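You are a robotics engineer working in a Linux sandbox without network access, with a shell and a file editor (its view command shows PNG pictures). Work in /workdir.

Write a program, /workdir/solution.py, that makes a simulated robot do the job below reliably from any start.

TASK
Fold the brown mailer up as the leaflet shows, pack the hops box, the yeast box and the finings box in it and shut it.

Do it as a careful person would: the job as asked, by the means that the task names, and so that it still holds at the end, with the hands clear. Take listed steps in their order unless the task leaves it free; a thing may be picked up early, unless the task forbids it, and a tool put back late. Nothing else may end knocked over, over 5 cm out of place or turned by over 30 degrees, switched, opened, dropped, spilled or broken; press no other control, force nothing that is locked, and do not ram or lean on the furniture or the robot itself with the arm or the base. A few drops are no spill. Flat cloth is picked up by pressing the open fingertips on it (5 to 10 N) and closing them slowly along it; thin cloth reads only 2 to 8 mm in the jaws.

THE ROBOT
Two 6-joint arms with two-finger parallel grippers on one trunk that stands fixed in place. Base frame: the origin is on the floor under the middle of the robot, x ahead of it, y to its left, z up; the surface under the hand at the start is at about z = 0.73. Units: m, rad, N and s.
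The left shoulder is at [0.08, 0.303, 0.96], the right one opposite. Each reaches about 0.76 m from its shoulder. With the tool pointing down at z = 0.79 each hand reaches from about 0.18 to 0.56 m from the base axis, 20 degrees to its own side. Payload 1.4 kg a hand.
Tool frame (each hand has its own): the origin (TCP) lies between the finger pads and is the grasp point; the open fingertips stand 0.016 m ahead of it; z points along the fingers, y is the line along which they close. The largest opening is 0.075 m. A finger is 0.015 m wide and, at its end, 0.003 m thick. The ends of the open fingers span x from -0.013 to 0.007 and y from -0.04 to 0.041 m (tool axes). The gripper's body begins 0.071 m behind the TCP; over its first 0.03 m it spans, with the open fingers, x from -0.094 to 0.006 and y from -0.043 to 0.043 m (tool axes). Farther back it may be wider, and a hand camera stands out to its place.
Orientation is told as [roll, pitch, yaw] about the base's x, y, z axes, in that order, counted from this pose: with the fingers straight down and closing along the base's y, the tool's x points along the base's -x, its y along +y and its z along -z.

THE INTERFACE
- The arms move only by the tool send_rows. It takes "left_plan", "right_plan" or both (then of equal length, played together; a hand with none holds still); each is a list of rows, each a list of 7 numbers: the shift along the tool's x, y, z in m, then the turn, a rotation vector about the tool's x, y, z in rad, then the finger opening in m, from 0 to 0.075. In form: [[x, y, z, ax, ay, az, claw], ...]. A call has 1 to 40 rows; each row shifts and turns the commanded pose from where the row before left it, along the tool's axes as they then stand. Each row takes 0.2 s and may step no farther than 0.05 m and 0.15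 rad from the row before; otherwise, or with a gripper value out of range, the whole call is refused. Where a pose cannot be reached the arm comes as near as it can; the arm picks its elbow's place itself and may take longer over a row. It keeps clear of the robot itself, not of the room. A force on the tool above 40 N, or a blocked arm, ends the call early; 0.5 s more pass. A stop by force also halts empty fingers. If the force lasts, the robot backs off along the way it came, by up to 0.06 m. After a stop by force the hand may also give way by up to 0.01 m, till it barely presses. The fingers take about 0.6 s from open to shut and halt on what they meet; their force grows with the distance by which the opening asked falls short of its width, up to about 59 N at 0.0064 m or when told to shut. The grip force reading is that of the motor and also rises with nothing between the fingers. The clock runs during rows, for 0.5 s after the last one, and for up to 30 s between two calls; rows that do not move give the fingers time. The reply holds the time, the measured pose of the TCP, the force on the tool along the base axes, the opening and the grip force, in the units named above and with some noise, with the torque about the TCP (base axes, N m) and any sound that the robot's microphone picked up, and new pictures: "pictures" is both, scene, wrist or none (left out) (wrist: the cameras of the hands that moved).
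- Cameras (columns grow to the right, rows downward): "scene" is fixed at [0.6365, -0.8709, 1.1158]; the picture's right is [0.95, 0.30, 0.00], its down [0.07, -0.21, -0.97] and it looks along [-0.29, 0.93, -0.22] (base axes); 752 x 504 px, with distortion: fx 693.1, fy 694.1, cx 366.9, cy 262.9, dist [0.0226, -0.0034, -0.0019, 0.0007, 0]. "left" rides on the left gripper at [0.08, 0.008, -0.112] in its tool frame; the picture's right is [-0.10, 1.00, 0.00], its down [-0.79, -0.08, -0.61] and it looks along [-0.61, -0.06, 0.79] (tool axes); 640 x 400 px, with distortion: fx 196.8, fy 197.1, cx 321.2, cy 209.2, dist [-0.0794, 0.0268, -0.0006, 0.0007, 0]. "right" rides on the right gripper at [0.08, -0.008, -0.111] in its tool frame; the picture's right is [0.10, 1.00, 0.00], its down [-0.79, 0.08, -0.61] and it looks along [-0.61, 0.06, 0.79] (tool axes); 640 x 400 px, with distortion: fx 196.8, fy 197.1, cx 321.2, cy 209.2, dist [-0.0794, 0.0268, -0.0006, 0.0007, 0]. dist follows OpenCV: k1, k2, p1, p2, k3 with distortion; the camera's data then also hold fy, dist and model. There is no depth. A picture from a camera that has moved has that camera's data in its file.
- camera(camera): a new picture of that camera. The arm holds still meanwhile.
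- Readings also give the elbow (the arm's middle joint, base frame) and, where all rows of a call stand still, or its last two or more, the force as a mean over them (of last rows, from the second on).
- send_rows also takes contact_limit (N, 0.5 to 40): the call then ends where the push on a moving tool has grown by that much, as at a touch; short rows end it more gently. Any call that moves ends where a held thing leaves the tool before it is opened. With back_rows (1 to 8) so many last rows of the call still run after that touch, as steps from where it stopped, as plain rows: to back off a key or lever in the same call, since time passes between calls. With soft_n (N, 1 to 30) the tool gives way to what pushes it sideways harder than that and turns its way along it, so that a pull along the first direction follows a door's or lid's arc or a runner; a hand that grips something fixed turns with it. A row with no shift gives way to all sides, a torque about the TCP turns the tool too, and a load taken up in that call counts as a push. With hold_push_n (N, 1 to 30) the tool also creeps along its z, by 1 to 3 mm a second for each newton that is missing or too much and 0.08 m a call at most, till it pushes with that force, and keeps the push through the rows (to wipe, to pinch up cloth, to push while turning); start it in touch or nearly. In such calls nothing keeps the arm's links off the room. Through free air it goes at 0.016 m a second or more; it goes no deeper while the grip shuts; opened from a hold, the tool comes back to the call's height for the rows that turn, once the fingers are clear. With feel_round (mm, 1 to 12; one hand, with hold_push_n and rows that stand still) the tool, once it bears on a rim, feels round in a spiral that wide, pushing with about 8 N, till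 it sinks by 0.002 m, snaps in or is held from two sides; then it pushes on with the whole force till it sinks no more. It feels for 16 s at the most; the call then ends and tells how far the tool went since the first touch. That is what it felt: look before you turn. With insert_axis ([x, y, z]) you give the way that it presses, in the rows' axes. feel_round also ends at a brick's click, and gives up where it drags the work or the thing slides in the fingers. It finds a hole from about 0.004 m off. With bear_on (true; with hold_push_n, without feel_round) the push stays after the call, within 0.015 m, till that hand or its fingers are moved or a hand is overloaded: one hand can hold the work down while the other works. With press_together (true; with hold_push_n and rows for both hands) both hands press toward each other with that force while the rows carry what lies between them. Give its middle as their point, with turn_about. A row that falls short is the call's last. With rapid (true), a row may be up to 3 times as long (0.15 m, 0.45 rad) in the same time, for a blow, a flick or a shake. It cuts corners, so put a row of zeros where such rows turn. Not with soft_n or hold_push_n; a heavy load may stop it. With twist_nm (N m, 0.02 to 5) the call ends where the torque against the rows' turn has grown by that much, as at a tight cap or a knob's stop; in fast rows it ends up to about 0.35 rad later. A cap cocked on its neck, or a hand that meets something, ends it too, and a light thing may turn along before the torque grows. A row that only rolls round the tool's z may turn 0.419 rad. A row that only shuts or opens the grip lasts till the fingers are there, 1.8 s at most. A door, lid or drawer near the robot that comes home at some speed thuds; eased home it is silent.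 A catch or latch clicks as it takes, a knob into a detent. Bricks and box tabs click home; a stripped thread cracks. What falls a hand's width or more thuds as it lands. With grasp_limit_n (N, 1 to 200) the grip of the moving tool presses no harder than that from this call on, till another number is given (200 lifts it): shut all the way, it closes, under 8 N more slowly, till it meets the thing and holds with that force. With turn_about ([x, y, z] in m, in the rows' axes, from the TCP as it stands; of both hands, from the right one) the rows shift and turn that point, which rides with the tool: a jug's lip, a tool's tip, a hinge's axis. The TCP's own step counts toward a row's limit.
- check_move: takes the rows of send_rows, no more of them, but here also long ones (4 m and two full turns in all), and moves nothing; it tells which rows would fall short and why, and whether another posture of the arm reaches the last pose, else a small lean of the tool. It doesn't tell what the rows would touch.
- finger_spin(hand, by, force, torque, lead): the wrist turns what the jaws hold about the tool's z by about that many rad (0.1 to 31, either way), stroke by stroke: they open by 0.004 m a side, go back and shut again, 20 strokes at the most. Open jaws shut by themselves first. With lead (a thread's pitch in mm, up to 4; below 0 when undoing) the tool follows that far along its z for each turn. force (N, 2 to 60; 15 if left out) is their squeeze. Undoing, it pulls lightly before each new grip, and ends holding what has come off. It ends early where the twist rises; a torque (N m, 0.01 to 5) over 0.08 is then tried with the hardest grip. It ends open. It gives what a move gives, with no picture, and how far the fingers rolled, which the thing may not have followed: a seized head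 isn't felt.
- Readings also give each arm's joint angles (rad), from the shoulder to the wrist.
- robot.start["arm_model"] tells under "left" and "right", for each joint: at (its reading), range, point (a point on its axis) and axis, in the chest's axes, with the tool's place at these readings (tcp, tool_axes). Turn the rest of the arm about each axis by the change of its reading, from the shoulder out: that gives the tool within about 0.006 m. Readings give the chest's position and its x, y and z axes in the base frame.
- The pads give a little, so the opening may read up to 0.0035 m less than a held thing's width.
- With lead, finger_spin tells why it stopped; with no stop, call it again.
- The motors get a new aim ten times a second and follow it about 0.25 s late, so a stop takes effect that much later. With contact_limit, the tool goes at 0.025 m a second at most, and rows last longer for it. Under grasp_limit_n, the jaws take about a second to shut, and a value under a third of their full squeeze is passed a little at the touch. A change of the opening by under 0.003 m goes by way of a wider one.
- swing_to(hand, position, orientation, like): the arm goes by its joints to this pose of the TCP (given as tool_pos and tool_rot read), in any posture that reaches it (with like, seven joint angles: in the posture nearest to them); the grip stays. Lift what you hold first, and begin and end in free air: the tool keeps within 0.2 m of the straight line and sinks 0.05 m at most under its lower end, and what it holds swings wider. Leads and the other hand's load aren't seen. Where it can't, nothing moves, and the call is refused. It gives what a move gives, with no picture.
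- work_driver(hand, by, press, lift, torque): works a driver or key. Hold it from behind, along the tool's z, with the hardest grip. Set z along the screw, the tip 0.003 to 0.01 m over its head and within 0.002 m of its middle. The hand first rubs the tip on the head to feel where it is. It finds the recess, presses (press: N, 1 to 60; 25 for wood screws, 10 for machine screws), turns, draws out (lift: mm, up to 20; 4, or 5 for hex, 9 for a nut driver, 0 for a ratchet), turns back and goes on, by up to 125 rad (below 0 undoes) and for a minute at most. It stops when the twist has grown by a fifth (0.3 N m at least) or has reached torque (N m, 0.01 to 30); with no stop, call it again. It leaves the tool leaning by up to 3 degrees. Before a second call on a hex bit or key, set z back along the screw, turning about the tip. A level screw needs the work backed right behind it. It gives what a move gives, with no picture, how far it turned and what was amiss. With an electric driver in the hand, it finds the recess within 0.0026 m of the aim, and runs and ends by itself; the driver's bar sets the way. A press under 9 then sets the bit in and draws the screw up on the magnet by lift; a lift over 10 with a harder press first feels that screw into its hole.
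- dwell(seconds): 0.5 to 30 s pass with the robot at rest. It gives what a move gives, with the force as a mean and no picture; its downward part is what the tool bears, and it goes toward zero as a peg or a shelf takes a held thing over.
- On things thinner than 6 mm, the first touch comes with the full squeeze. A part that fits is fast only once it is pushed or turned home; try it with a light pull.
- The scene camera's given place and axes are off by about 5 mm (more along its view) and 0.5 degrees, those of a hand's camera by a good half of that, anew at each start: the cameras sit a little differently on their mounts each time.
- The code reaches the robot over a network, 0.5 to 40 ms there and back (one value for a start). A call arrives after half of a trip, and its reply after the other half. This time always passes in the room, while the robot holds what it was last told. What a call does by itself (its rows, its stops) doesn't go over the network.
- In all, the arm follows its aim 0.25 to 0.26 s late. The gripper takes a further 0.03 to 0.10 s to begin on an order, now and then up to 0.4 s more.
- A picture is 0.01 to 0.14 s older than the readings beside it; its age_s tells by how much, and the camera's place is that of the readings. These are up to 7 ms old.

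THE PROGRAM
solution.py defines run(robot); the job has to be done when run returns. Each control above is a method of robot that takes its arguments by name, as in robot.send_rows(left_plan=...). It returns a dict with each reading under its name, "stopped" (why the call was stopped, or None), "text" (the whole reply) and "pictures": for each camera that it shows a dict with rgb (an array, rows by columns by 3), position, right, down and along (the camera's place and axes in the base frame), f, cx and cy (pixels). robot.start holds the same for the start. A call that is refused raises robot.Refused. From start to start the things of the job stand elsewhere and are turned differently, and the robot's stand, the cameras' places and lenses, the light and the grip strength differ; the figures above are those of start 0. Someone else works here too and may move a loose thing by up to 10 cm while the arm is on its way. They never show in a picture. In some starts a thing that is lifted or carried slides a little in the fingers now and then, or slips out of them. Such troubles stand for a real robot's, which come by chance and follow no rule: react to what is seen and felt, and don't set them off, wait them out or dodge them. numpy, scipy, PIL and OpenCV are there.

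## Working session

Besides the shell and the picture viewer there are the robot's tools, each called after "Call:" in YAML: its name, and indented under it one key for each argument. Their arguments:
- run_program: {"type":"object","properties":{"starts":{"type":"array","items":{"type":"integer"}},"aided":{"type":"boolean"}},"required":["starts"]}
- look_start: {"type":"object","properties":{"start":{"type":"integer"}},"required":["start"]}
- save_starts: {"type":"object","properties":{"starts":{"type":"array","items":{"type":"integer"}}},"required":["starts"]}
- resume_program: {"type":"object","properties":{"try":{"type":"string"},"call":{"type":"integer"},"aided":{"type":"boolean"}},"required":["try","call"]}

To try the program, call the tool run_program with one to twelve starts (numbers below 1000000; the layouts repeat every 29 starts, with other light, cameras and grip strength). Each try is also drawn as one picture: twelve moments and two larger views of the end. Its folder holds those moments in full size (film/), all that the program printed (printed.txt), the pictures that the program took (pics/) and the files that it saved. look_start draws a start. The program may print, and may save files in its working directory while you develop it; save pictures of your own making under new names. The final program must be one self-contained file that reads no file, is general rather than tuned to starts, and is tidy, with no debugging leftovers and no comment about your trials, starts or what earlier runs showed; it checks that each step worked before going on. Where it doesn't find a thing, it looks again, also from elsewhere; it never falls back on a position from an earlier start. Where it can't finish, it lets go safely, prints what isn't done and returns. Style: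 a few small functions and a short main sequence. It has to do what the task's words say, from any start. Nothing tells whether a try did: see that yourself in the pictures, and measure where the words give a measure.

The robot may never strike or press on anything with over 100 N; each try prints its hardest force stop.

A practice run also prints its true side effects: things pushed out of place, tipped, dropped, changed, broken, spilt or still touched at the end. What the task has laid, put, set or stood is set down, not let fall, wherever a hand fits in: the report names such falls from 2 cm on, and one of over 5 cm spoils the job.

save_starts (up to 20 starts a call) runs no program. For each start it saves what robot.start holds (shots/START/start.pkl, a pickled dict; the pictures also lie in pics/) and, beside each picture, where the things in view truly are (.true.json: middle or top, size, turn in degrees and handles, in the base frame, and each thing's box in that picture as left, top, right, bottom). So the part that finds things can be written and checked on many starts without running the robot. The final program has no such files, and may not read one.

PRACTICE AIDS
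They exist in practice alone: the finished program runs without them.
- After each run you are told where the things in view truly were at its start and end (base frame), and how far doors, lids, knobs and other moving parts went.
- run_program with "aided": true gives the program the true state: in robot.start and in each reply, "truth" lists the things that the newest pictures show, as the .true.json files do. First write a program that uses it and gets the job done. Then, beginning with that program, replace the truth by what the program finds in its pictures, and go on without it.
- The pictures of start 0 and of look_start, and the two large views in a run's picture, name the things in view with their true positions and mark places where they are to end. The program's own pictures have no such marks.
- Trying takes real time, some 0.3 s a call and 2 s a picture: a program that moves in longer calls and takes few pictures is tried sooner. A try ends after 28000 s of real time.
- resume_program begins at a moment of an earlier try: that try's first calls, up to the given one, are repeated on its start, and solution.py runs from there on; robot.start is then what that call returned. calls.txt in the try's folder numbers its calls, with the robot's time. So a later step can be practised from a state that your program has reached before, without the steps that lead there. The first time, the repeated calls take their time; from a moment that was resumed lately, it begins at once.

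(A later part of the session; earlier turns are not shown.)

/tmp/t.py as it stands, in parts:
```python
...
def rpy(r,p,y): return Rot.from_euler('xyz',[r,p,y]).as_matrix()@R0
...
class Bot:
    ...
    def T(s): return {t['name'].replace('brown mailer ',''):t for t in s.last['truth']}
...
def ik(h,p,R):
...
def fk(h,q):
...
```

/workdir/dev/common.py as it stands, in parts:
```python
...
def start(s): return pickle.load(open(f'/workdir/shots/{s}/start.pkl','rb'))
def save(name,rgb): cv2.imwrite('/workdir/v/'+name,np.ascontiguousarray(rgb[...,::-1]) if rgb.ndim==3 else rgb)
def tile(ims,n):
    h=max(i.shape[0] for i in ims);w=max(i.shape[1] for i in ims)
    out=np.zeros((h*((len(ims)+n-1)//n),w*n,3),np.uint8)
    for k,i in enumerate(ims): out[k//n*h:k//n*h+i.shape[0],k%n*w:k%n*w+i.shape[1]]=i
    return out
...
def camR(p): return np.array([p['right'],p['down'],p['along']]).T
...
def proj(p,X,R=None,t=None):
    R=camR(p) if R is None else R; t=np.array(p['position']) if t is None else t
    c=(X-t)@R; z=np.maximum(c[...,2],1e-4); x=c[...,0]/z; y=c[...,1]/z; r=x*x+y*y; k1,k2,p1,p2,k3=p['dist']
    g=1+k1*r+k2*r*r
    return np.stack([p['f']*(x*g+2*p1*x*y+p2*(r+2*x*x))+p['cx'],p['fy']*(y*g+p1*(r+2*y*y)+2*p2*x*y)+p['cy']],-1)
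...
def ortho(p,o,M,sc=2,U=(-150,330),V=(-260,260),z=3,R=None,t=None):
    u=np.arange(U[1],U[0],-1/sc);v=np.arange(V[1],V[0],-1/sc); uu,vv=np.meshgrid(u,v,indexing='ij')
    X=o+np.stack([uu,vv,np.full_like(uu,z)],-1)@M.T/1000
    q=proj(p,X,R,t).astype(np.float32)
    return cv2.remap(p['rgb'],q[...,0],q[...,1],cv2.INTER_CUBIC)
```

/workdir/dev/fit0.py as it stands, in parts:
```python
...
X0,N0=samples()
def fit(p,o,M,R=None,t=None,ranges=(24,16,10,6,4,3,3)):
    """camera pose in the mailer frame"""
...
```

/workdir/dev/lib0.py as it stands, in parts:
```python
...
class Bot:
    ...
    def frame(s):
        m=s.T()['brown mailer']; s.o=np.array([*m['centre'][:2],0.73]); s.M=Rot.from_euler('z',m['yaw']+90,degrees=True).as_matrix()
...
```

```bash
cd /workdir/dev && sed -n '/^def fk/,/return p,R,J/p' /tmp/t.py > fk.txt && cat fk.txt >> lib0.py && cat > an1.py <<'E'
from lib0 import *
def Q(r,h): return ik(h,r[h+'_tool_pos'],rpy(*r[h+'_tool_rot']))
L=pickle.load(open(f'/workdir/runs/013_start4/log.pkl','rb'))
for h in ('left',):
  prev=None
  for i,r in enumerate(L[:33]):
    q=Q(r,h);p,R,J=fk(h,q);qc=ik(h,*r['cmd'][h][:2]);tau=-J.T@np.r_[r[h+'_ft_force'],r[h+'_ft_torque']]
    if prev is not None: print(i,((qc-prev)*1000).round(0).astype(int),((qc-q)*1000).round(0).astype(int),tau.round(2),((p-r['cmd'][h][0])*1000).round(1),r[h+'_ft_force'][2] if i>19 else '')
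    prev=qc
E
python3 an1.py; ls -la --time-style=full-iso ../runs/013_start*/{log.pkl,solution.py} | cut -c30-
```

```text
1 [ 448  250 -159 -364 -200 -941] [ -1   3  -4  -8 -10 -17] [-0.08 -1.05 -2.71 -2.    0.04 -0.32] [-2.3  2.7  0.7] 
2 [-127  166 -307  298 -203  917] [ -1   7  -4  10 -11  17] [ 0.05  0.46  0.41  0.17 -0.03  0.03] [2.3 1.  1.1] 
3 [   63  -266   621  -162   425 -1167] [ -1   0  -3  -9   5 -18] [-0.25  0.54  1.98  1.34  0.16  0.12] [-4.1  0.4  0.4] 
4 [-374  256 -195 -422 -495 1377] [  0   8  -3 -11  -8  16] [ 0.06  0.82  0.39 -0.04  0.09 -0.01] [-2.1  2.4  1.7] 
5 [ 191 -229  -30  546  264  169] [ 0 -2 -8 10  6  9] [-0.08 -0.75 -0.11  0.49 -0.03  0.09] [-0.6 -0.3 -1.7] 
6 [ 356  197   64 -401  173  196] [ -1  11 -10 -12  11  11] [-0.46 -0.22 -1.63 -1.35  0.27  0.13] [-5.1  2.   2.9] 
7 [-548 -123  258 -245 -571 -716] [  4   9  -5   7 -14 -13] [-0.69 -0.32 -1.86 -1.21  0.28 -0.12] [1.8 2.9 1.4] 
8 [ 197  -42 -358  433  216 -285] [  0  -1   0  12   8 -13] [-0.76 -0.89 -1.43 -0.74  0.25 -0.11] [ 1.6 -2.3  1. ] 
9 [  71  -65  247 -304  398 -115] [  1  -3   2 -15  11  -8] [-0.03  0.23  2.01  1.52  0.06  0.06] [-4. -0. -1.] 
10 [  62  219 -378  363 -382  497] [  1   3   1   5 -14  13] [-0.68 -0.76 -2.07 -1.47  0.05  0.07] [3.1 2.2 0.7] 
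11 [  25  567 -710  533   49  -41] [  0  15 -18  23   8 -12] [-0.74 -1.66 -2.72 -2.27 -0.01  0.04] [ 2.1 -2.7  2.1] 
12 [  71 -399  293 -425   55 -774] [ -1  -4  -3  -8 -12 -18] [ 0.38  1.16  2.92  2.53 -0.12  0.26] [-2.6  3.1 -2.6] 
13 [-115  107  168 -171 -291 -155] [ -1   8  -4 -10 -14 -14] [-0.66 -0.82 -2.38 -2.01  0.16 -0.42] [-1.7  2.8  2.6] 
14 [-341 -484  859 -401  138 1034] [  0  -5   0 -10   8  12] [ 0.59  0.17  1.8   1.26 -0.28  0.09] [-3.3 -0.2 -0.6] 
15 [ 329   69 -562  366  567 -269] [ -4  10  -5   7   6 -15] [ 0.07 -0.8  -2.28 -1.65  0.11 -0.09] [-0.9 -3.4  3.2] 
16 [ -41   29  227 -333 -446   66] [  2   6  -1 -11 -14  11] [-0.77  0.6   0.4   0.03  0.31 -0.05] [-0.4  4.1  1.4] 
17 [ 515  -67  -96  148  393 -723] [  0  -1   2   6  12 -19] [ 0.26 -1.12 -2.18 -1.33  0.05 -0.24] [-1.2 -2.8  0.4] 
18 [-201  370 -595  755 -547  904] [  2   2  -3   8 -16  12] [-0.09  0.88  1.    0.5   0.14 -0.02] [ 3.5  2.1 -1.3] 
19 [-120   22  197 -335  458  260] [  4  -1  10 -14   7  13] [-0.04 -0.82 -2.17 -1.81  0.01  0.18] [0.  1.2 2.7] 
20 [   0   65   47 -112    0    0] [  1  -2   7 -11   4  10] [-0.33  0.01 -1.45 -1.5   0.15  0.16] [-0.5  0.6  1.6] 2.8
21 [  0  15   6 -21   0   0] [ 0  1  4 -8  5  8] [-0.23  0.65  0.15 -0.25  0.15  0.03] [-0.7 -0.   1.9] 2.0
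22 [  0   8   3 -10   0   0] [ -1  -3   9 -14   5   9] [ 0.1  -0.42 -1.99 -1.82 -0.01  0.19] [-1.1 -0.1  1.7] 2.6
23 [  0   8   2 -10   0   0] [-2  0  7 -9  4  7] [ 0.07  1.05  0.3  -0.3   0.08  0.08] [-0.4 -1.1  2.3] 3.0
24 [  0   8   2 -10   0   0] [ -1   1  13 -18   6   7] [ 0.34  1.24 -0.12 -0.84 -0.06  0.1 ] [-0.5 -0.9  4.1] 4.5
25 [  0   8   2 -10   0   0] [ -1   8  11 -25   4   7] [-0.3   4.92  2.37 -0.43  0.32 -0.  ] [-0.8 -0.4  7.1] 12.1
26 [  0   8   1 -10   0   0] [ -1  15  12 -35   5   7] [ 0.2   6.62  3.46 -0.26  0.11  0.04] [-1.2 -0.2 10.3] 15.6
27 [  0   8   1 -10   0   0] [  1  17  21 -50   4   8] [-0.    7.82  2.87 -1.44  0.21  0.12] [-0.6  0.2 13.6] 20.6
28 [  0 -17  -3  19   0   0] [  0   6  16 -30   5   9] [-0.02  5.7   4.06  0.84  0.14 -0.04] [-0.6 -0.4  7.4] 11.3
29 [  0 -16  -4  20   0   0] [ 0  1 -1  0  5  7] [ 0.25  2.34  2.97  1.64 -0.05 -0.06] [-0.5 -0.3  1. ] 2.1
30 [  0 -16  -5  20   0   0] [ 0 -5 -6  7  6  7] [-0.07 -0.52  0.57  0.87  0.03 -0.02] [-1.4  0.3 -2.6] -2.9
31 [  0 -80 -53 133   0   0] [ 2 -1 -8  6  6  7] [-0.02 -0.79  0.29  0.81  0.    0.03] [-0.9  1.1 -1.6] -3.1
32 [ 203 -296  526 -230    0 -844] [  0  -9   8 -12   5 -12] [-0.15  0.34  1.93  1.48  0.12  0.08] [-1.9  0.  -0.5] -1.7
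0110 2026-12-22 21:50:54.739934370 +0000 ../runs/013_start4/log.pkl
5810 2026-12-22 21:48:53.905719816 +0000 ../runs/013_start4/solution.py
3092 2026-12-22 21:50:59.303934537 +0000 ../runs/013_start9/log.pkl
5810 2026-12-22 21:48:54.166730261 +0000 ../runs/013_start9/solution.py
```

```bash
cd /workdir/dev && cat > an2.py <<'E'
from fit0 import *
from lib0 import ik,fk
from scipy.optimize import least_squares
import sys
def Q(r,h): return ik(h,r[h+'_tool_pos'],rpy(*r[h+'_tool_rot']))
def grav(q):
    a=q[1];b=a+q[2];c=b+q[3]
    t4=0.10*np.sin(c)*1.0; t3=t4+1.0*0.252*np.sin(b-.24)*2.2; t2=t3+0.264*np.sin(a)*3.5
    t5=0.05*np.sin(q[4]-np.pi/2)*np.cos(c)
    return np.array([0,t2,t3,t4,t5,0])*9.8
for run in ('013_start4','013_start9'):
  L=pickle.load(open(f'/workdir/runs/{run}/log.pkl','rb'))
  o,M=frame({t['name']:t for t in L[1]['truth']})
  for h in ('left','right'):
    D=[]
    for r in L:
        if h in r['pictures']:
            p=r['pictures'][h];R,t,res,idx,tgt=fit(p,o,M)
            Rt=rpy(*r[h+'_tool_rot']);pt=np.array(r[h+'_tool_pos'])
            X=X0.copy(); X[:,2]=np.where(((t-X)*N0).sum(1)>0,0.0,0.003)
            q=proj(p,X,R,t); tq=proj(p,X+np.cross(N0,[0,0,1])*1e-3,R,t)-q; n=np.c_[tq[:,1],-tq[:,0]]; n/=np.linalg.norm(n,axis=1)[:,None]+1e-12
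            k=abs(res)<1.2
            if k.sum()>100: D.append(dict(q=Q(r,h),p=p,Rc=Rt.T@camR(p),tc=Rt.T@(p['position']-pt),X=X[idx][k],n=n[idx][k],tgt=tgt[k],R=R,t=t,own=np.sqrt(np.mean(res[k]**2))))
    def cam(x,d):
        p,R,J=fk(h,d['q']+x[:6]+x[15:21]*grav(d['q'])); Mx=Rot.from_euler('z',x[14]).as_matrix()@M
        return Mx.T@R@Rot.from_rotvec(x[6:9]).as_matrix()@d['Rc'],Mx.T@(p+R@(d['tc']+x[9:12])-o-[x[12],x[13],x[21]]),Mx.T@(p+R[:,2]*.016-o-[x[12],x[13],x[21]])
    for sag,sh in ((1e-6,1e-6),(0.005,1e-6),(0.005,0.02)):
        sig=np.r_[[.04]*6,[.005]*3,[.003]*3,.0005+sh,.0005+sh,.005,[sag]*6,sh]
        def res(x): return np.concatenate([((proj(d['p'],d['X'],*cam(x,d)[:2])-d['tgt'])*d['n']).sum(1) for d in D]+[x/sig*2])
        s=least_squares(res,np.zeros(22),x_scale=sig,loss='soft_l1');x=s.x
        E=[]
        for d in D:
            R,t,tip=cam(x,d);E.append((d['t']+d['R']@R.T@(tip-t)-tip)*1000)
        print(run,h,len(D),'rms %.2f own %.2f'%(np.median(abs(s.fun[:-22]))*1.48,np.mean([d['own'] for d in D])),'dq',np.degrees(x[:6]).round(1),'cam',np.degrees(x[6:9]).round(1),(x[9:12]*1000).round(1),'m',(x[[12,13,21,14]]*1000).round(1),'sag',(x[16:20]*1000).round(1),'tip mad',(np.median(np.abs(E),0)*1.48).round(1))
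        z=[]
        for r in L[20:]:
            if r[h+'_ft_force'][2]>7:
                q=Q(r,h);p,R,J=fk(h,q+x[:6]+x[15:21]*grav(q)); z.append('%d:%.1f'%(r[h+'_ft_force'][2],((p+R[:,2]*.016)[2]-.733-x[21])*1000))
        if sag>1e-4: print('   ',*z)
E
python3 an2.py
```

```text
013_start4 left 18 rms 1.35 own 0.40 dq [ 0.9  0.2  1.7 -2.3  2.1 -0. ] cam [-0.1 -0.5  0. ] [-1.7  0.5 -4.5] m [-3.8  1.3 -0.   3.4] sag [ 0. -0.  0.  0.] tip mad [2.2 1.1 1. ]
013_start4 left 18 rms 1.29 own 0.40 dq [ 0.7 -1.7  3.1 -1.9  1.7 -0.2] cam [-0.1 -0.4  0. ] [-2.6  0.1  0.4] m [-5.   1.4  0.   3.3] sag [ 1.7 -3.1 13.1 31. ] tip mad [2.4 1.3 1. ]
    12:-5.0 15:-5.8 20:-6.5 11:-4.7 14:-3.3 20:-4.2 29:-5.5 14:-3.3 10:-6.5 13:-7.1 17:-8.1 9:-6.4
013_start4 left 18 rms 1.29 own 0.40 dq [ 0.8 -2.1  3.3 -1.8  1.7 -0.2] cam [-0.1 -0.4  0. ] [-2.6  0.2  0.3] m [-6.5  0.8  1.2  0.3] sag [ 1.9 -3.3 12.6 30.4] tip mad [2.4 1.3 1.1]
    12:-5.2 15:-6.0 20:-6.7 11:-4.9 14:-3.6 20:-4.5 29:-5.7 14:-3.5 10:-6.7 13:-7.3 17:-8.3 9:-6.6
013_start4 right 18 rms 1.45 own 0.40 dq [-0.1  1.   1.2  1.9 -0.1 -2.3] cam [ 0.3 -0.2 -0. ] [ 7.4  3.9 -9. ] m [-19.8  -0.2   0.   -1.7] sag [-0.  0.  0.  0.] tip mad [1.2 1.6 2.8]
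013_start4 right 18 rms 1.02 own 0.40 dq [-0.1 -1.1  1.7  3.1 -0.1 -2.5] cam [-0.3 -0.1 -0. ] [ 6.8  1.4 -0. ] m [-19.1  -0.2   0.   -0.7] sag [ 1.2 -2.9 40.3 44.2] tip mad [1.3 1.1 1.2]
    11:0.7 20:-0.5 29:-1.8 13:0.6 15:1.0 27:-0.1 32:-2.2 17:0.8 13:-0.1 20:-1.3 24:-1.8 12:-0.0
013_start4 right 18 rms 1.05 own 0.40 dq [-0.1 -2.4  2.1  4.  -0.1 -2.4] cam [-0.2 -0.  -0. ] [ 6.3  1.6 -5.7] m [-21.4  -0.9   9.6  -0.1] sag [ 2.2 -3.8 29.4 25. ] tip mad [0.8 0.8 1.2]
    11:-4.6 20:-5.7 29:-7.1 13:-4.7 15:-4.8 27:-5.9 32:-8.0 17:-5.0 13:-5.0 20:-6.2 24:-6.7 12:-4.9
013_start9 left 18 rms 0.68 own 0.39 dq [-1.2  0.4  0.5  1.7 -1.2  1.8] cam [-0.5 -0.1  0. ] [ 1.7 -2.6 -1.2] m [-5.7  0.4  0.  15.4] sag [0. 0. 0. 0.] tip mad [1.2 0.7 0.8]
013_start9 left 18 rms 0.62 own 0.39 dq [-1.1 -0.4  0.4  1.7 -1.2  1.8] cam [-0.5 -0.1  0. ] [ 1.5 -2.6  0.7] m [-7.   0.4  0.  13.8] sag [ 0.4  1.3  9.8 15.6] tip mad [1.1 0.7 0.7]
    10:0.2 21:-1.0 26:-2.2 16:-0.3 11:-0.1 16:-0.9 23:-1.5 30:-2.9 16:-0.7
013_start9 left 18 rms 0.59 own 0.39 dq [-0.3 -1.5  0.7  2.2 -1.2  1.8] cam [-0.5 -0.   0. ] [ 0.8 -2.6 -1.6] m [-13.2  -2.8   5.7   0.1] sag [1.1 0.8 6.5 8.5] tip mad [0.9 0.7 0.7]
    10:-2.1 21:-3.3 26:-4.5 16:-2.6 11:-2.4 16:-3.1 23:-3.7 30:-5.2 16:-2.9
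013_start9 right 18 rms 0.75 own 0.39 dq [-0.1 -0.2  1.  -3.  -0.8  0.8] cam [0.2 0.  0. ] [ 2.5  0.3 -7.7] m [ 5.3  3.4  0.  -2.2] sag [ 0.  0.  0. -0.] tip mad [0.7 1.  0.6]
013_start9 right 18 rms 0.67 own 0.39 dq [-0.1 -1.2  1.1 -2.7 -0.8  0.7] cam [-0.   0.1  0. ] [ 2.  -0.4 -4.3] m [ 5.5  3.4 -0.  -2.2] sag [ 0.8  0.3 16.4  8.5] tip mad [0.6 0.9 0.7]
    9:-1.4 17:-2.1 25:-3.1 11:-1.3 19:-1.5 17:-1.7 17:-1.7 28:-3.3 15:-1.4 8:-0.8 11:-1.7 15:-2.3 19:-3.3 24:-4.1 16:-2.3
013_start9 right 18 rms 0.66 own 0.39 dq [-0.  -0.7  0.8 -2.8 -0.8  0.7] cam [0. 0. 0.] [ 2.2 -0.3 -3.9] m [ 5.5  4.4 -2.1  0. ] sag [ 0.4  0.9 17.   9.8] tip mad [0.6 0.9 0.7]
    9:-0.9 17:-1.6 25:-2.6 11:-0.8 19:-0.7 17:-0.9 17:-1.0 28:-2.6 15:-0.6 8:-0.4 11:-1.3 15:-1.9 19:-2.9 24:-3.7 16:-1.9
```

```bash
cd /workdir/dev && cat > an3.py <<'E'
from fit0 import *
from lib0 import ik,fk
from scipy.optimize import least_squares
import sys,os
def Q(r,h): return ik(h,r[h+'_tool_pos'],rpy(*r[h+'_tool_rot']))
def grav(q):
    a=q[1];b=a+q[2];c=b+q[3]
    t4=0.10*np.sin(c)*1.0; t3=t4+1.0*0.252*np.sin(b-.24)*2.2; t2=t3+0.264*np.sin(a)*3.5
    t5=0.05*np.sin(q[4]-np.pi/2)*np.cos(c)
    return np.array([0,t2,t3,t4,t5,0])*9.8
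for run in ('013_start4','013_start9'):
  L=pickle.load(open(f'/workdir/runs/{run}/log.pkl','rb'))
  o,M=frame({t['name']:t for t in L[1]['truth']})
  for h in ('left','right'):
    D=[]
    for i,r in enumerate(L):
        if h in r['pictures']:
            p=r['pictures'][h];R,t,res,idx,tgt=fit(p,o,M)
            Rt=rpy(*r[h+'_tool_rot']);pt=np.array(r[h+'_tool_pos'])
            X=X0.copy(); X[:,2]=np.where(((t-X)*N0).sum(1)>0,0.0,0.003)
            q=proj(p,X,R,t); tq=proj(p,X+np.cross(N0,[0,0,1])*1e-3,R,t)-q; n=np.c_[tq[:,1],-tq[:,0]]; n/=np.linalg.norm(n,axis=1)[:,None]+1e-12
            k=abs(res)<1.2
            if k.sum()>100: D.append(dict(q=Q(r,h),dq=Q(r,h)-Q(L[i-1],h),age=p['age_s'],p=p,Rc=Rt.T@camR(p),tc=Rt.T@(p['position']-pt),X=X[idx][k],n=n[idx][k],tgt=tgt[k],R=R,t=t,own=np.sqrt(np.mean(res[k]**2))))
    def cam(x,d):
        g=grav(d['q'])
        p,R,J=fk(h,d['q']+x[:6]+x[18:24]*g+x[24:30]*np.tanh(g/.03)+x[30:36]*np.sign(d['dq'])); Mx=Rot.from_rotvec(x[15:18]).as_matrix()@M
        return Mx.T@R@Rot.from_rotvec(x[6:9]).as_matrix()@d['Rc'],Mx.T@(p+R@(d['tc']+x[9:12])-o-x[12:15]),Mx.T@(p+R[:,2]*.016-o-x[12:15])
    e=1e-7
    for name,br,sag,bl,di in (('base',e,e,e,e),('baserot',.03,e,e,e),('sag',e,.005,e,e),('lash',e,e,.01,e),('lash+dir',e,e,.01,.01),('all',.03,.005,.01,.01)):
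        sig=np.r_[[.04]*6,[.005]*3,[.003]*3,[.02]*3,br,br,e,[sag]*6,[bl]*6,[di]*6]
        def res(x): return np.concatenate([((proj(d['p'],d['X'],*cam(x,d)[:2])-d['tgt'])*d['n']).sum(1) for d in D]+[x/sig*2])
        s=least_squares(res,np.zeros(36),x_scale=sig,loss='soft_l1');x=s.x
        E=[]
        for d in D:
            R,t,tip=cam(x,d);E.append((d['t']+d['R']@R.T@(tip-t)-tip)*1000)
        f=lambda a:' '.join('%.1f'%v for v in a*1000)
        print(run[-1],h[0],name,'rms %.2f'%(np.median(abs(s.fun[:-36]))*1.48),(np.median(np.abs(E),0)*1.48).round(1),*(['| dq',f(x[:6]),'cam',f(x[6:12]),'base',f(x[12:17]),'sag',f(x[19:23]),'lash',f(x[27:29]),'dir',f(x[30:])] if di>1e-3 else []))
E
python3 an3.py
```

```text
4 l base rms 1.33 [2.2 1.1 1. ]
4 l baserot rms 1.30 [1.7 1.2 1.2]
4 l sag rms 1.29 [2.4 1.3 1.1]
4 l lash rms 1.28 [2.5 0.8 0.9]
4 l lash+dir rms 0.91 [1.1 0.8 1.2] | dq 16.9 -1.6 15.7 -21.4 27.3 -2.3 cam -6.1 -7.5 0.5 -1.3 -0.6 0.3 base -4.7 -1.9 0.8 -0.0 0.0 sag 0.0 0.0 -0.0 0.0 lash 2.0 5.2 dir -1.2 -0.0 0.3 -3.0 -2.6 -5.8
4 l all rms 0.76 [0.7 0.7 1.3] | dq 14.1 -8.5 -4.8 -16.0 21.5 -3.6 cam -5.6 -4.8 0.0 -2.2 1.0 -0.3 base -5.2 0.1 2.6 -2.4 10.6 sag 0.4 4.8 -12.2 16.1 lash 3.3 4.1 dir -1.4 -0.8 0.5 -4.7 -2.2 -6.1
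4 r base rms 1.20 [1.2 1.5 1.8]
4 r baserot rms 1.13 [1.1 1.2 1.3]
4 r sag rms 1.05 [0.8 0.8 1.2]
4 r lash rms 1.18 [1.2 1.3 1.7]
4 r lash+dir rms 0.86 [1.  1.4 0.7] | dq 2.5 1.1 4.8 59.4 -0.9 -40.0 cam -1.5 -4.0 -0.5 6.9 1.8 -3.9 base -17.2 1.7 3.8 0.0 -0.0 sag 0.0 -0.0 0.0 0.0 lash 3.2 0.0 dir -1.7 -1.6 0.5 -2.6 -1.9 -3.6
4 r all rms 0.72 [0.7 0.8 1. ] | dq 0.7 -39.7 27.0 72.0 -1.5 -42.0 cam -2.5 -1.3 -0.3 6.1 1.3 -3.1 base -19.3 0.4 7.6 -1.1 2.0 sag 2.8 -4.0 35.0 -0.1 lash -0.9 1.3 dir -1.2 -2.9 0.9 0.6 -2.6 -3.7
9 l base rms 0.66 [1.3 0.7 0.6]
9 l baserot rms 0.66 [1.1 0.8 0.6]
9 l sag rms 0.59 [0.9 0.7 0.7]
9 l lash rms 0.61 [1.6 0.3 0.6]
9 l lash+dir rms 0.53 [0.9 0.3 0.5] | dq -7.6 0.2 4.1 31.8 -21.9 29.2 cam -9.3 -1.0 0.3 1.2 -2.7 -0.4 base -10.0 -4.1 2.2 0.0 0.0 sag 0.0 -0.0 0.0 -0.0 lash 4.8 1.1 dir -1.8 0.1 -0.2 -0.1 -2.1 -3.5
9 l all rms 0.49 [0.7 0.4 0.7] | dq -6.4 -4.1 7.9 36.2 -22.5 30.5 cam -10.3 2.1 0.3 0.1 -3.1 0.1 base -11.5 -3.9 0.5 5.1 9.0 sag 0.8 -1.0 4.1 6.8 lash 4.5 1.5 dir -1.3 -0.7 -0.5 -0.3 -1.8 -3.3
9 r base rms 0.74 [0.7 1.  0.6]
9 r baserot rms 0.72 [0.6 1.1 0.6]
9 r sag rms 0.66 [0.6 0.9 0.7]
9 r lash rms 0.69 [0.6 0.9 0.6]
9 r lash+dir rms 0.62 [0.6 0.8 0.7] | dq 1.4 2.7 6.3 -46.8 -17.0 13.4 cam 3.2 1.7 0.1 2.0 0.5 -6.4 base 6.7 5.9 -0.7 0.0 0.0 sag 0.0 0.0 0.0 -0.0 lash 0.6 -0.1 dir -1.7 -0.2 -0.1 -2.2 -1.4 -2.1
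9 r all rms 0.55 [0.4 0.6 0.9] | dq -0.2 10.0 -1.0 -48.7 -18.1 12.2 cam 2.1 1.4 0.1 2.0 0.2 -5.1 base 6.2 5.6 -3.9 1.0 6.7 sag -0.1 1.6 8.6 2.2 lash -0.1 0.2 dir -1.4 -0.7 -0.3 -1.9 -1.7 -2.2
```

```bash
cd /workdir
cd dev && python3 -c "
from common import *
ims=[]
for s in range(29):
    im=ortho(start(s)['pictures']['scene'],np.array([0,0,.73]),np.eye(3),0.3,(50,900),(-500,500),0)
    for x in (140,330): cv2.line(im,(0,int((900-x)*.3)),(300,int((900-x)*.3)),(255,255,255),1)
    cv2.line(im,(150,0),(150,300),(255,255,255),1); cv2.putText(im,str(s),(3,18),0,.6,(0,255,255),2)
    ims.append(im)
save('a.png',tile(ims,6))
"
```

```text
(no output)
```

View /workdir/v/a.png

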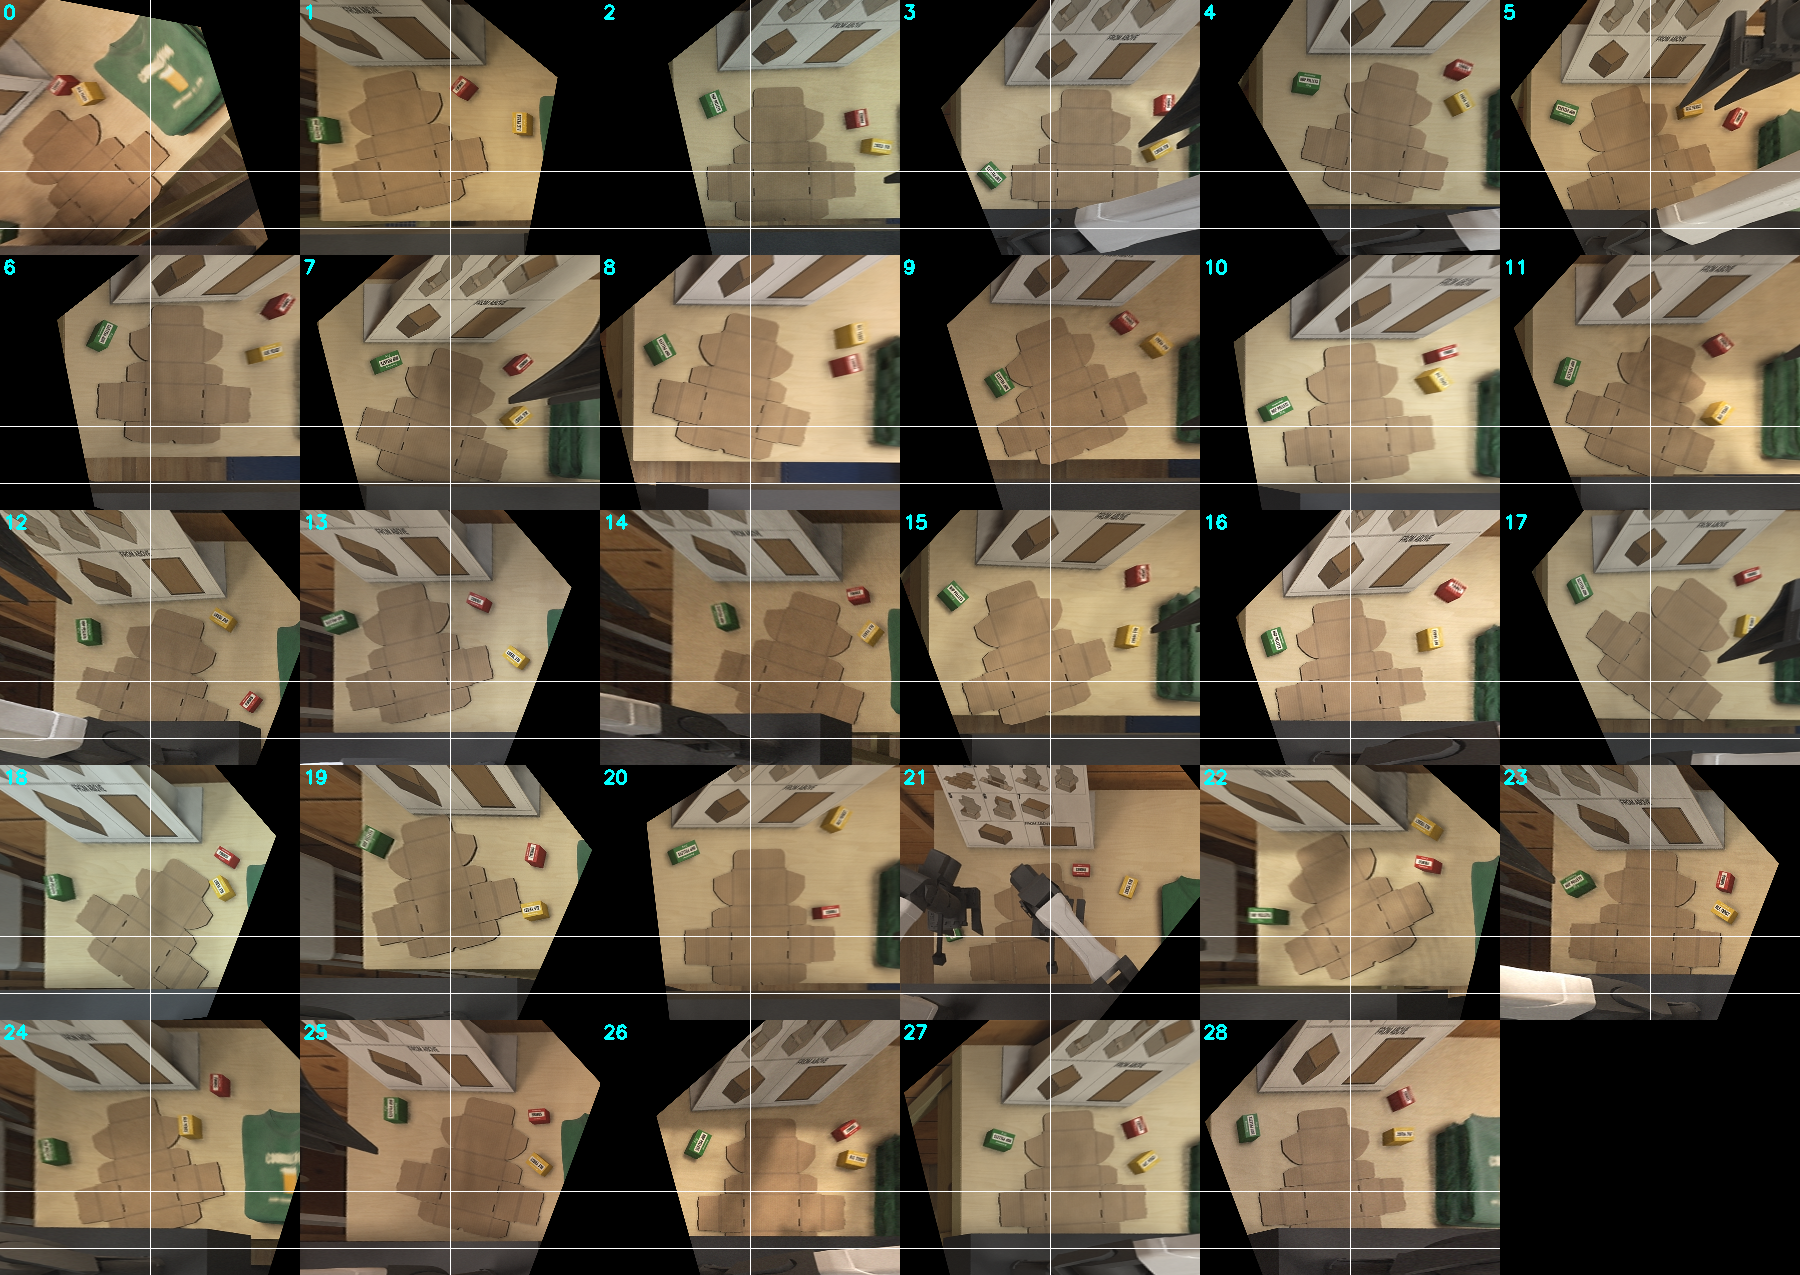

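```bash
cd /workdir/dev && cat > an4.py <<'E'
from lib0 import *
import sys
def Q(r,h): return ik(h,r[h+'_tool_pos'],rpy(*r[h+'_tool_rot']))
for f in sys.argv[2:]:
  L=pickle.load(open(f'/workdir/runs/{f}/log.pkl','rb'));h=sys.argv[1];prev=None
  for i,r in enumerate(L):
    q=Q(r,h);qc=ik(h,*r['cmd'][h][:2])
    if prev is not None: print(i+1,np.sign((q-prev).round(3)).astype(int),((qc-q)*1000).round(0).astype(int),r[h+'_ft_force'],[t['now'] for t in r['truth'] if abs(t.get('now',0))>1])
    prev=q
E
python3 an4.py left 012_start6 009_start6
```

```text
2 [-1 -1  1  1  1 -1] [ 23 -13  -8   4  49  29] [-0.5, 2.1, 2.5] [50.6]
3 [ 1 -1 -1  1  1  1] [ 22  21 -45  64  59  36] [-3.6, 2.6, 1.7] [110.8]
4 [-1  1  1 -1 -1 -1] [ 20  -3 -19  20  28   2] [-0.2, 0.0, 3.3] [54.1]
5 [ 1 -1 -1  1  1  1] [ 20  20 -42  65  54  37] [-4.2, 2.7, 1.1] [112.3]
6 [-1  1  1 -1 -1 -1] [ 19  -4 -15  12  23   5] [-0.7, -0.6, 2.8] [61.2]
7 [ 1  1 -1  1  1  1] [ 17  33 -52  78  52  32] [-3.4, 2.9, 1.5] [133.5]
8 [-1 -1  1 -1 -1 -1] [ 21  -5 -17  18  26   3] [-0.7, -0.8, 2.9] [66.3]
9 [ 1  1 -1  1  1  1] [ 14  34 -52  67  41  27] [-2.9, 4.4, 1.8] [151.1]
10 [-1 -1  1 -1 -1 -1] [ 21  -2 -20  23  24  -3] [0.0, -0.7, 2.7] [75.7]
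11 [ 1  1 -1  1  1  1] [ 14  28 -39  44  40  24] [-3.5, 4.4, 2.5] [163.5]
12 [-1 -1  1 -1 -1 -1] [ 22  -8 -21  25  23   0] [1.7, -0.9, -0.9] [82.8]
13 [ 1  1 -1  1  1  1] [ 15  34 -44  35  39  21] [-2.8, 5.1, 7.3] [172.0]
14 [-1 -1  1 -1 -1 -1] [ 21  -6 -22  25  23   0] [3.5, -2.3, -2.1] [89.0]
2 [ 1  1  1 -1 -1 -1] [  2   9  -2 -12  -7   8] [0.2, -0.4, 3.1] []
3 [ 1  1  1 -1  1  1] [ 0  8 -4 -4 -7  7] [0.1, 1.0, 3.6] []
4 [ 0  1 -1  1 -1  1] [ 0  3  1 -7 -7  6] [-2.4, 1.3, 3.8] []
5 [-1  0  1  0  1 -1] [  2   3  -1  -7 -21   8] [1.5, 1.0, 1.2] []
6 [ 1  1 -1  1  1 -1] [  1   2   0 -10 -34   9] [3.9, 2.7, 1.5] []
7 [ 1 -1 -1  1  1  0] [  6  -4  -7   3 -41  19] [3.0, 3.8, -2.6] [1.5]
8 [ 1 -1 -1  1  1  0] [  5  -4  -5  -1 -46  24] [0.7, 4.7, -3.3] [3.1, 3.3, 3.3]
9 [ 1 -1 -1  1  1  1] [  6  -2 -11   3 -48  27] [1.4, 4.4, -3.4] [7.0, 7.4, 5.4]
10 [ 1 -1 -1  1 -1  1] [  1  -4  -5   3 -14  11] [0.9, 1.0, -3.6] []
11 [ 1 -1 -1  1 -1  1] [ 3 -2 -8 16 -6  9] [0.5, -0.7, -2.9] []
12 [ 1 -1 -1  1 -1  1] [ 2 -3 -8 13 -3  9] [1.0, -0.1, -3.1] []
13 [ 1  1 -1  1 -1  1] [  2   8 -10  16   1   7] [-6.7, 3.5, 1.2] []
14 [ 1  1 -1  1 -1  1] [  2  10 -14  17   6   9] [-7.2, 3.9, -0.6] []
15 [-1 -1  1  1  1 -1] [ -1  -7   0   3 -10 -20] [6.4, -1.4, -0.4] []
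```

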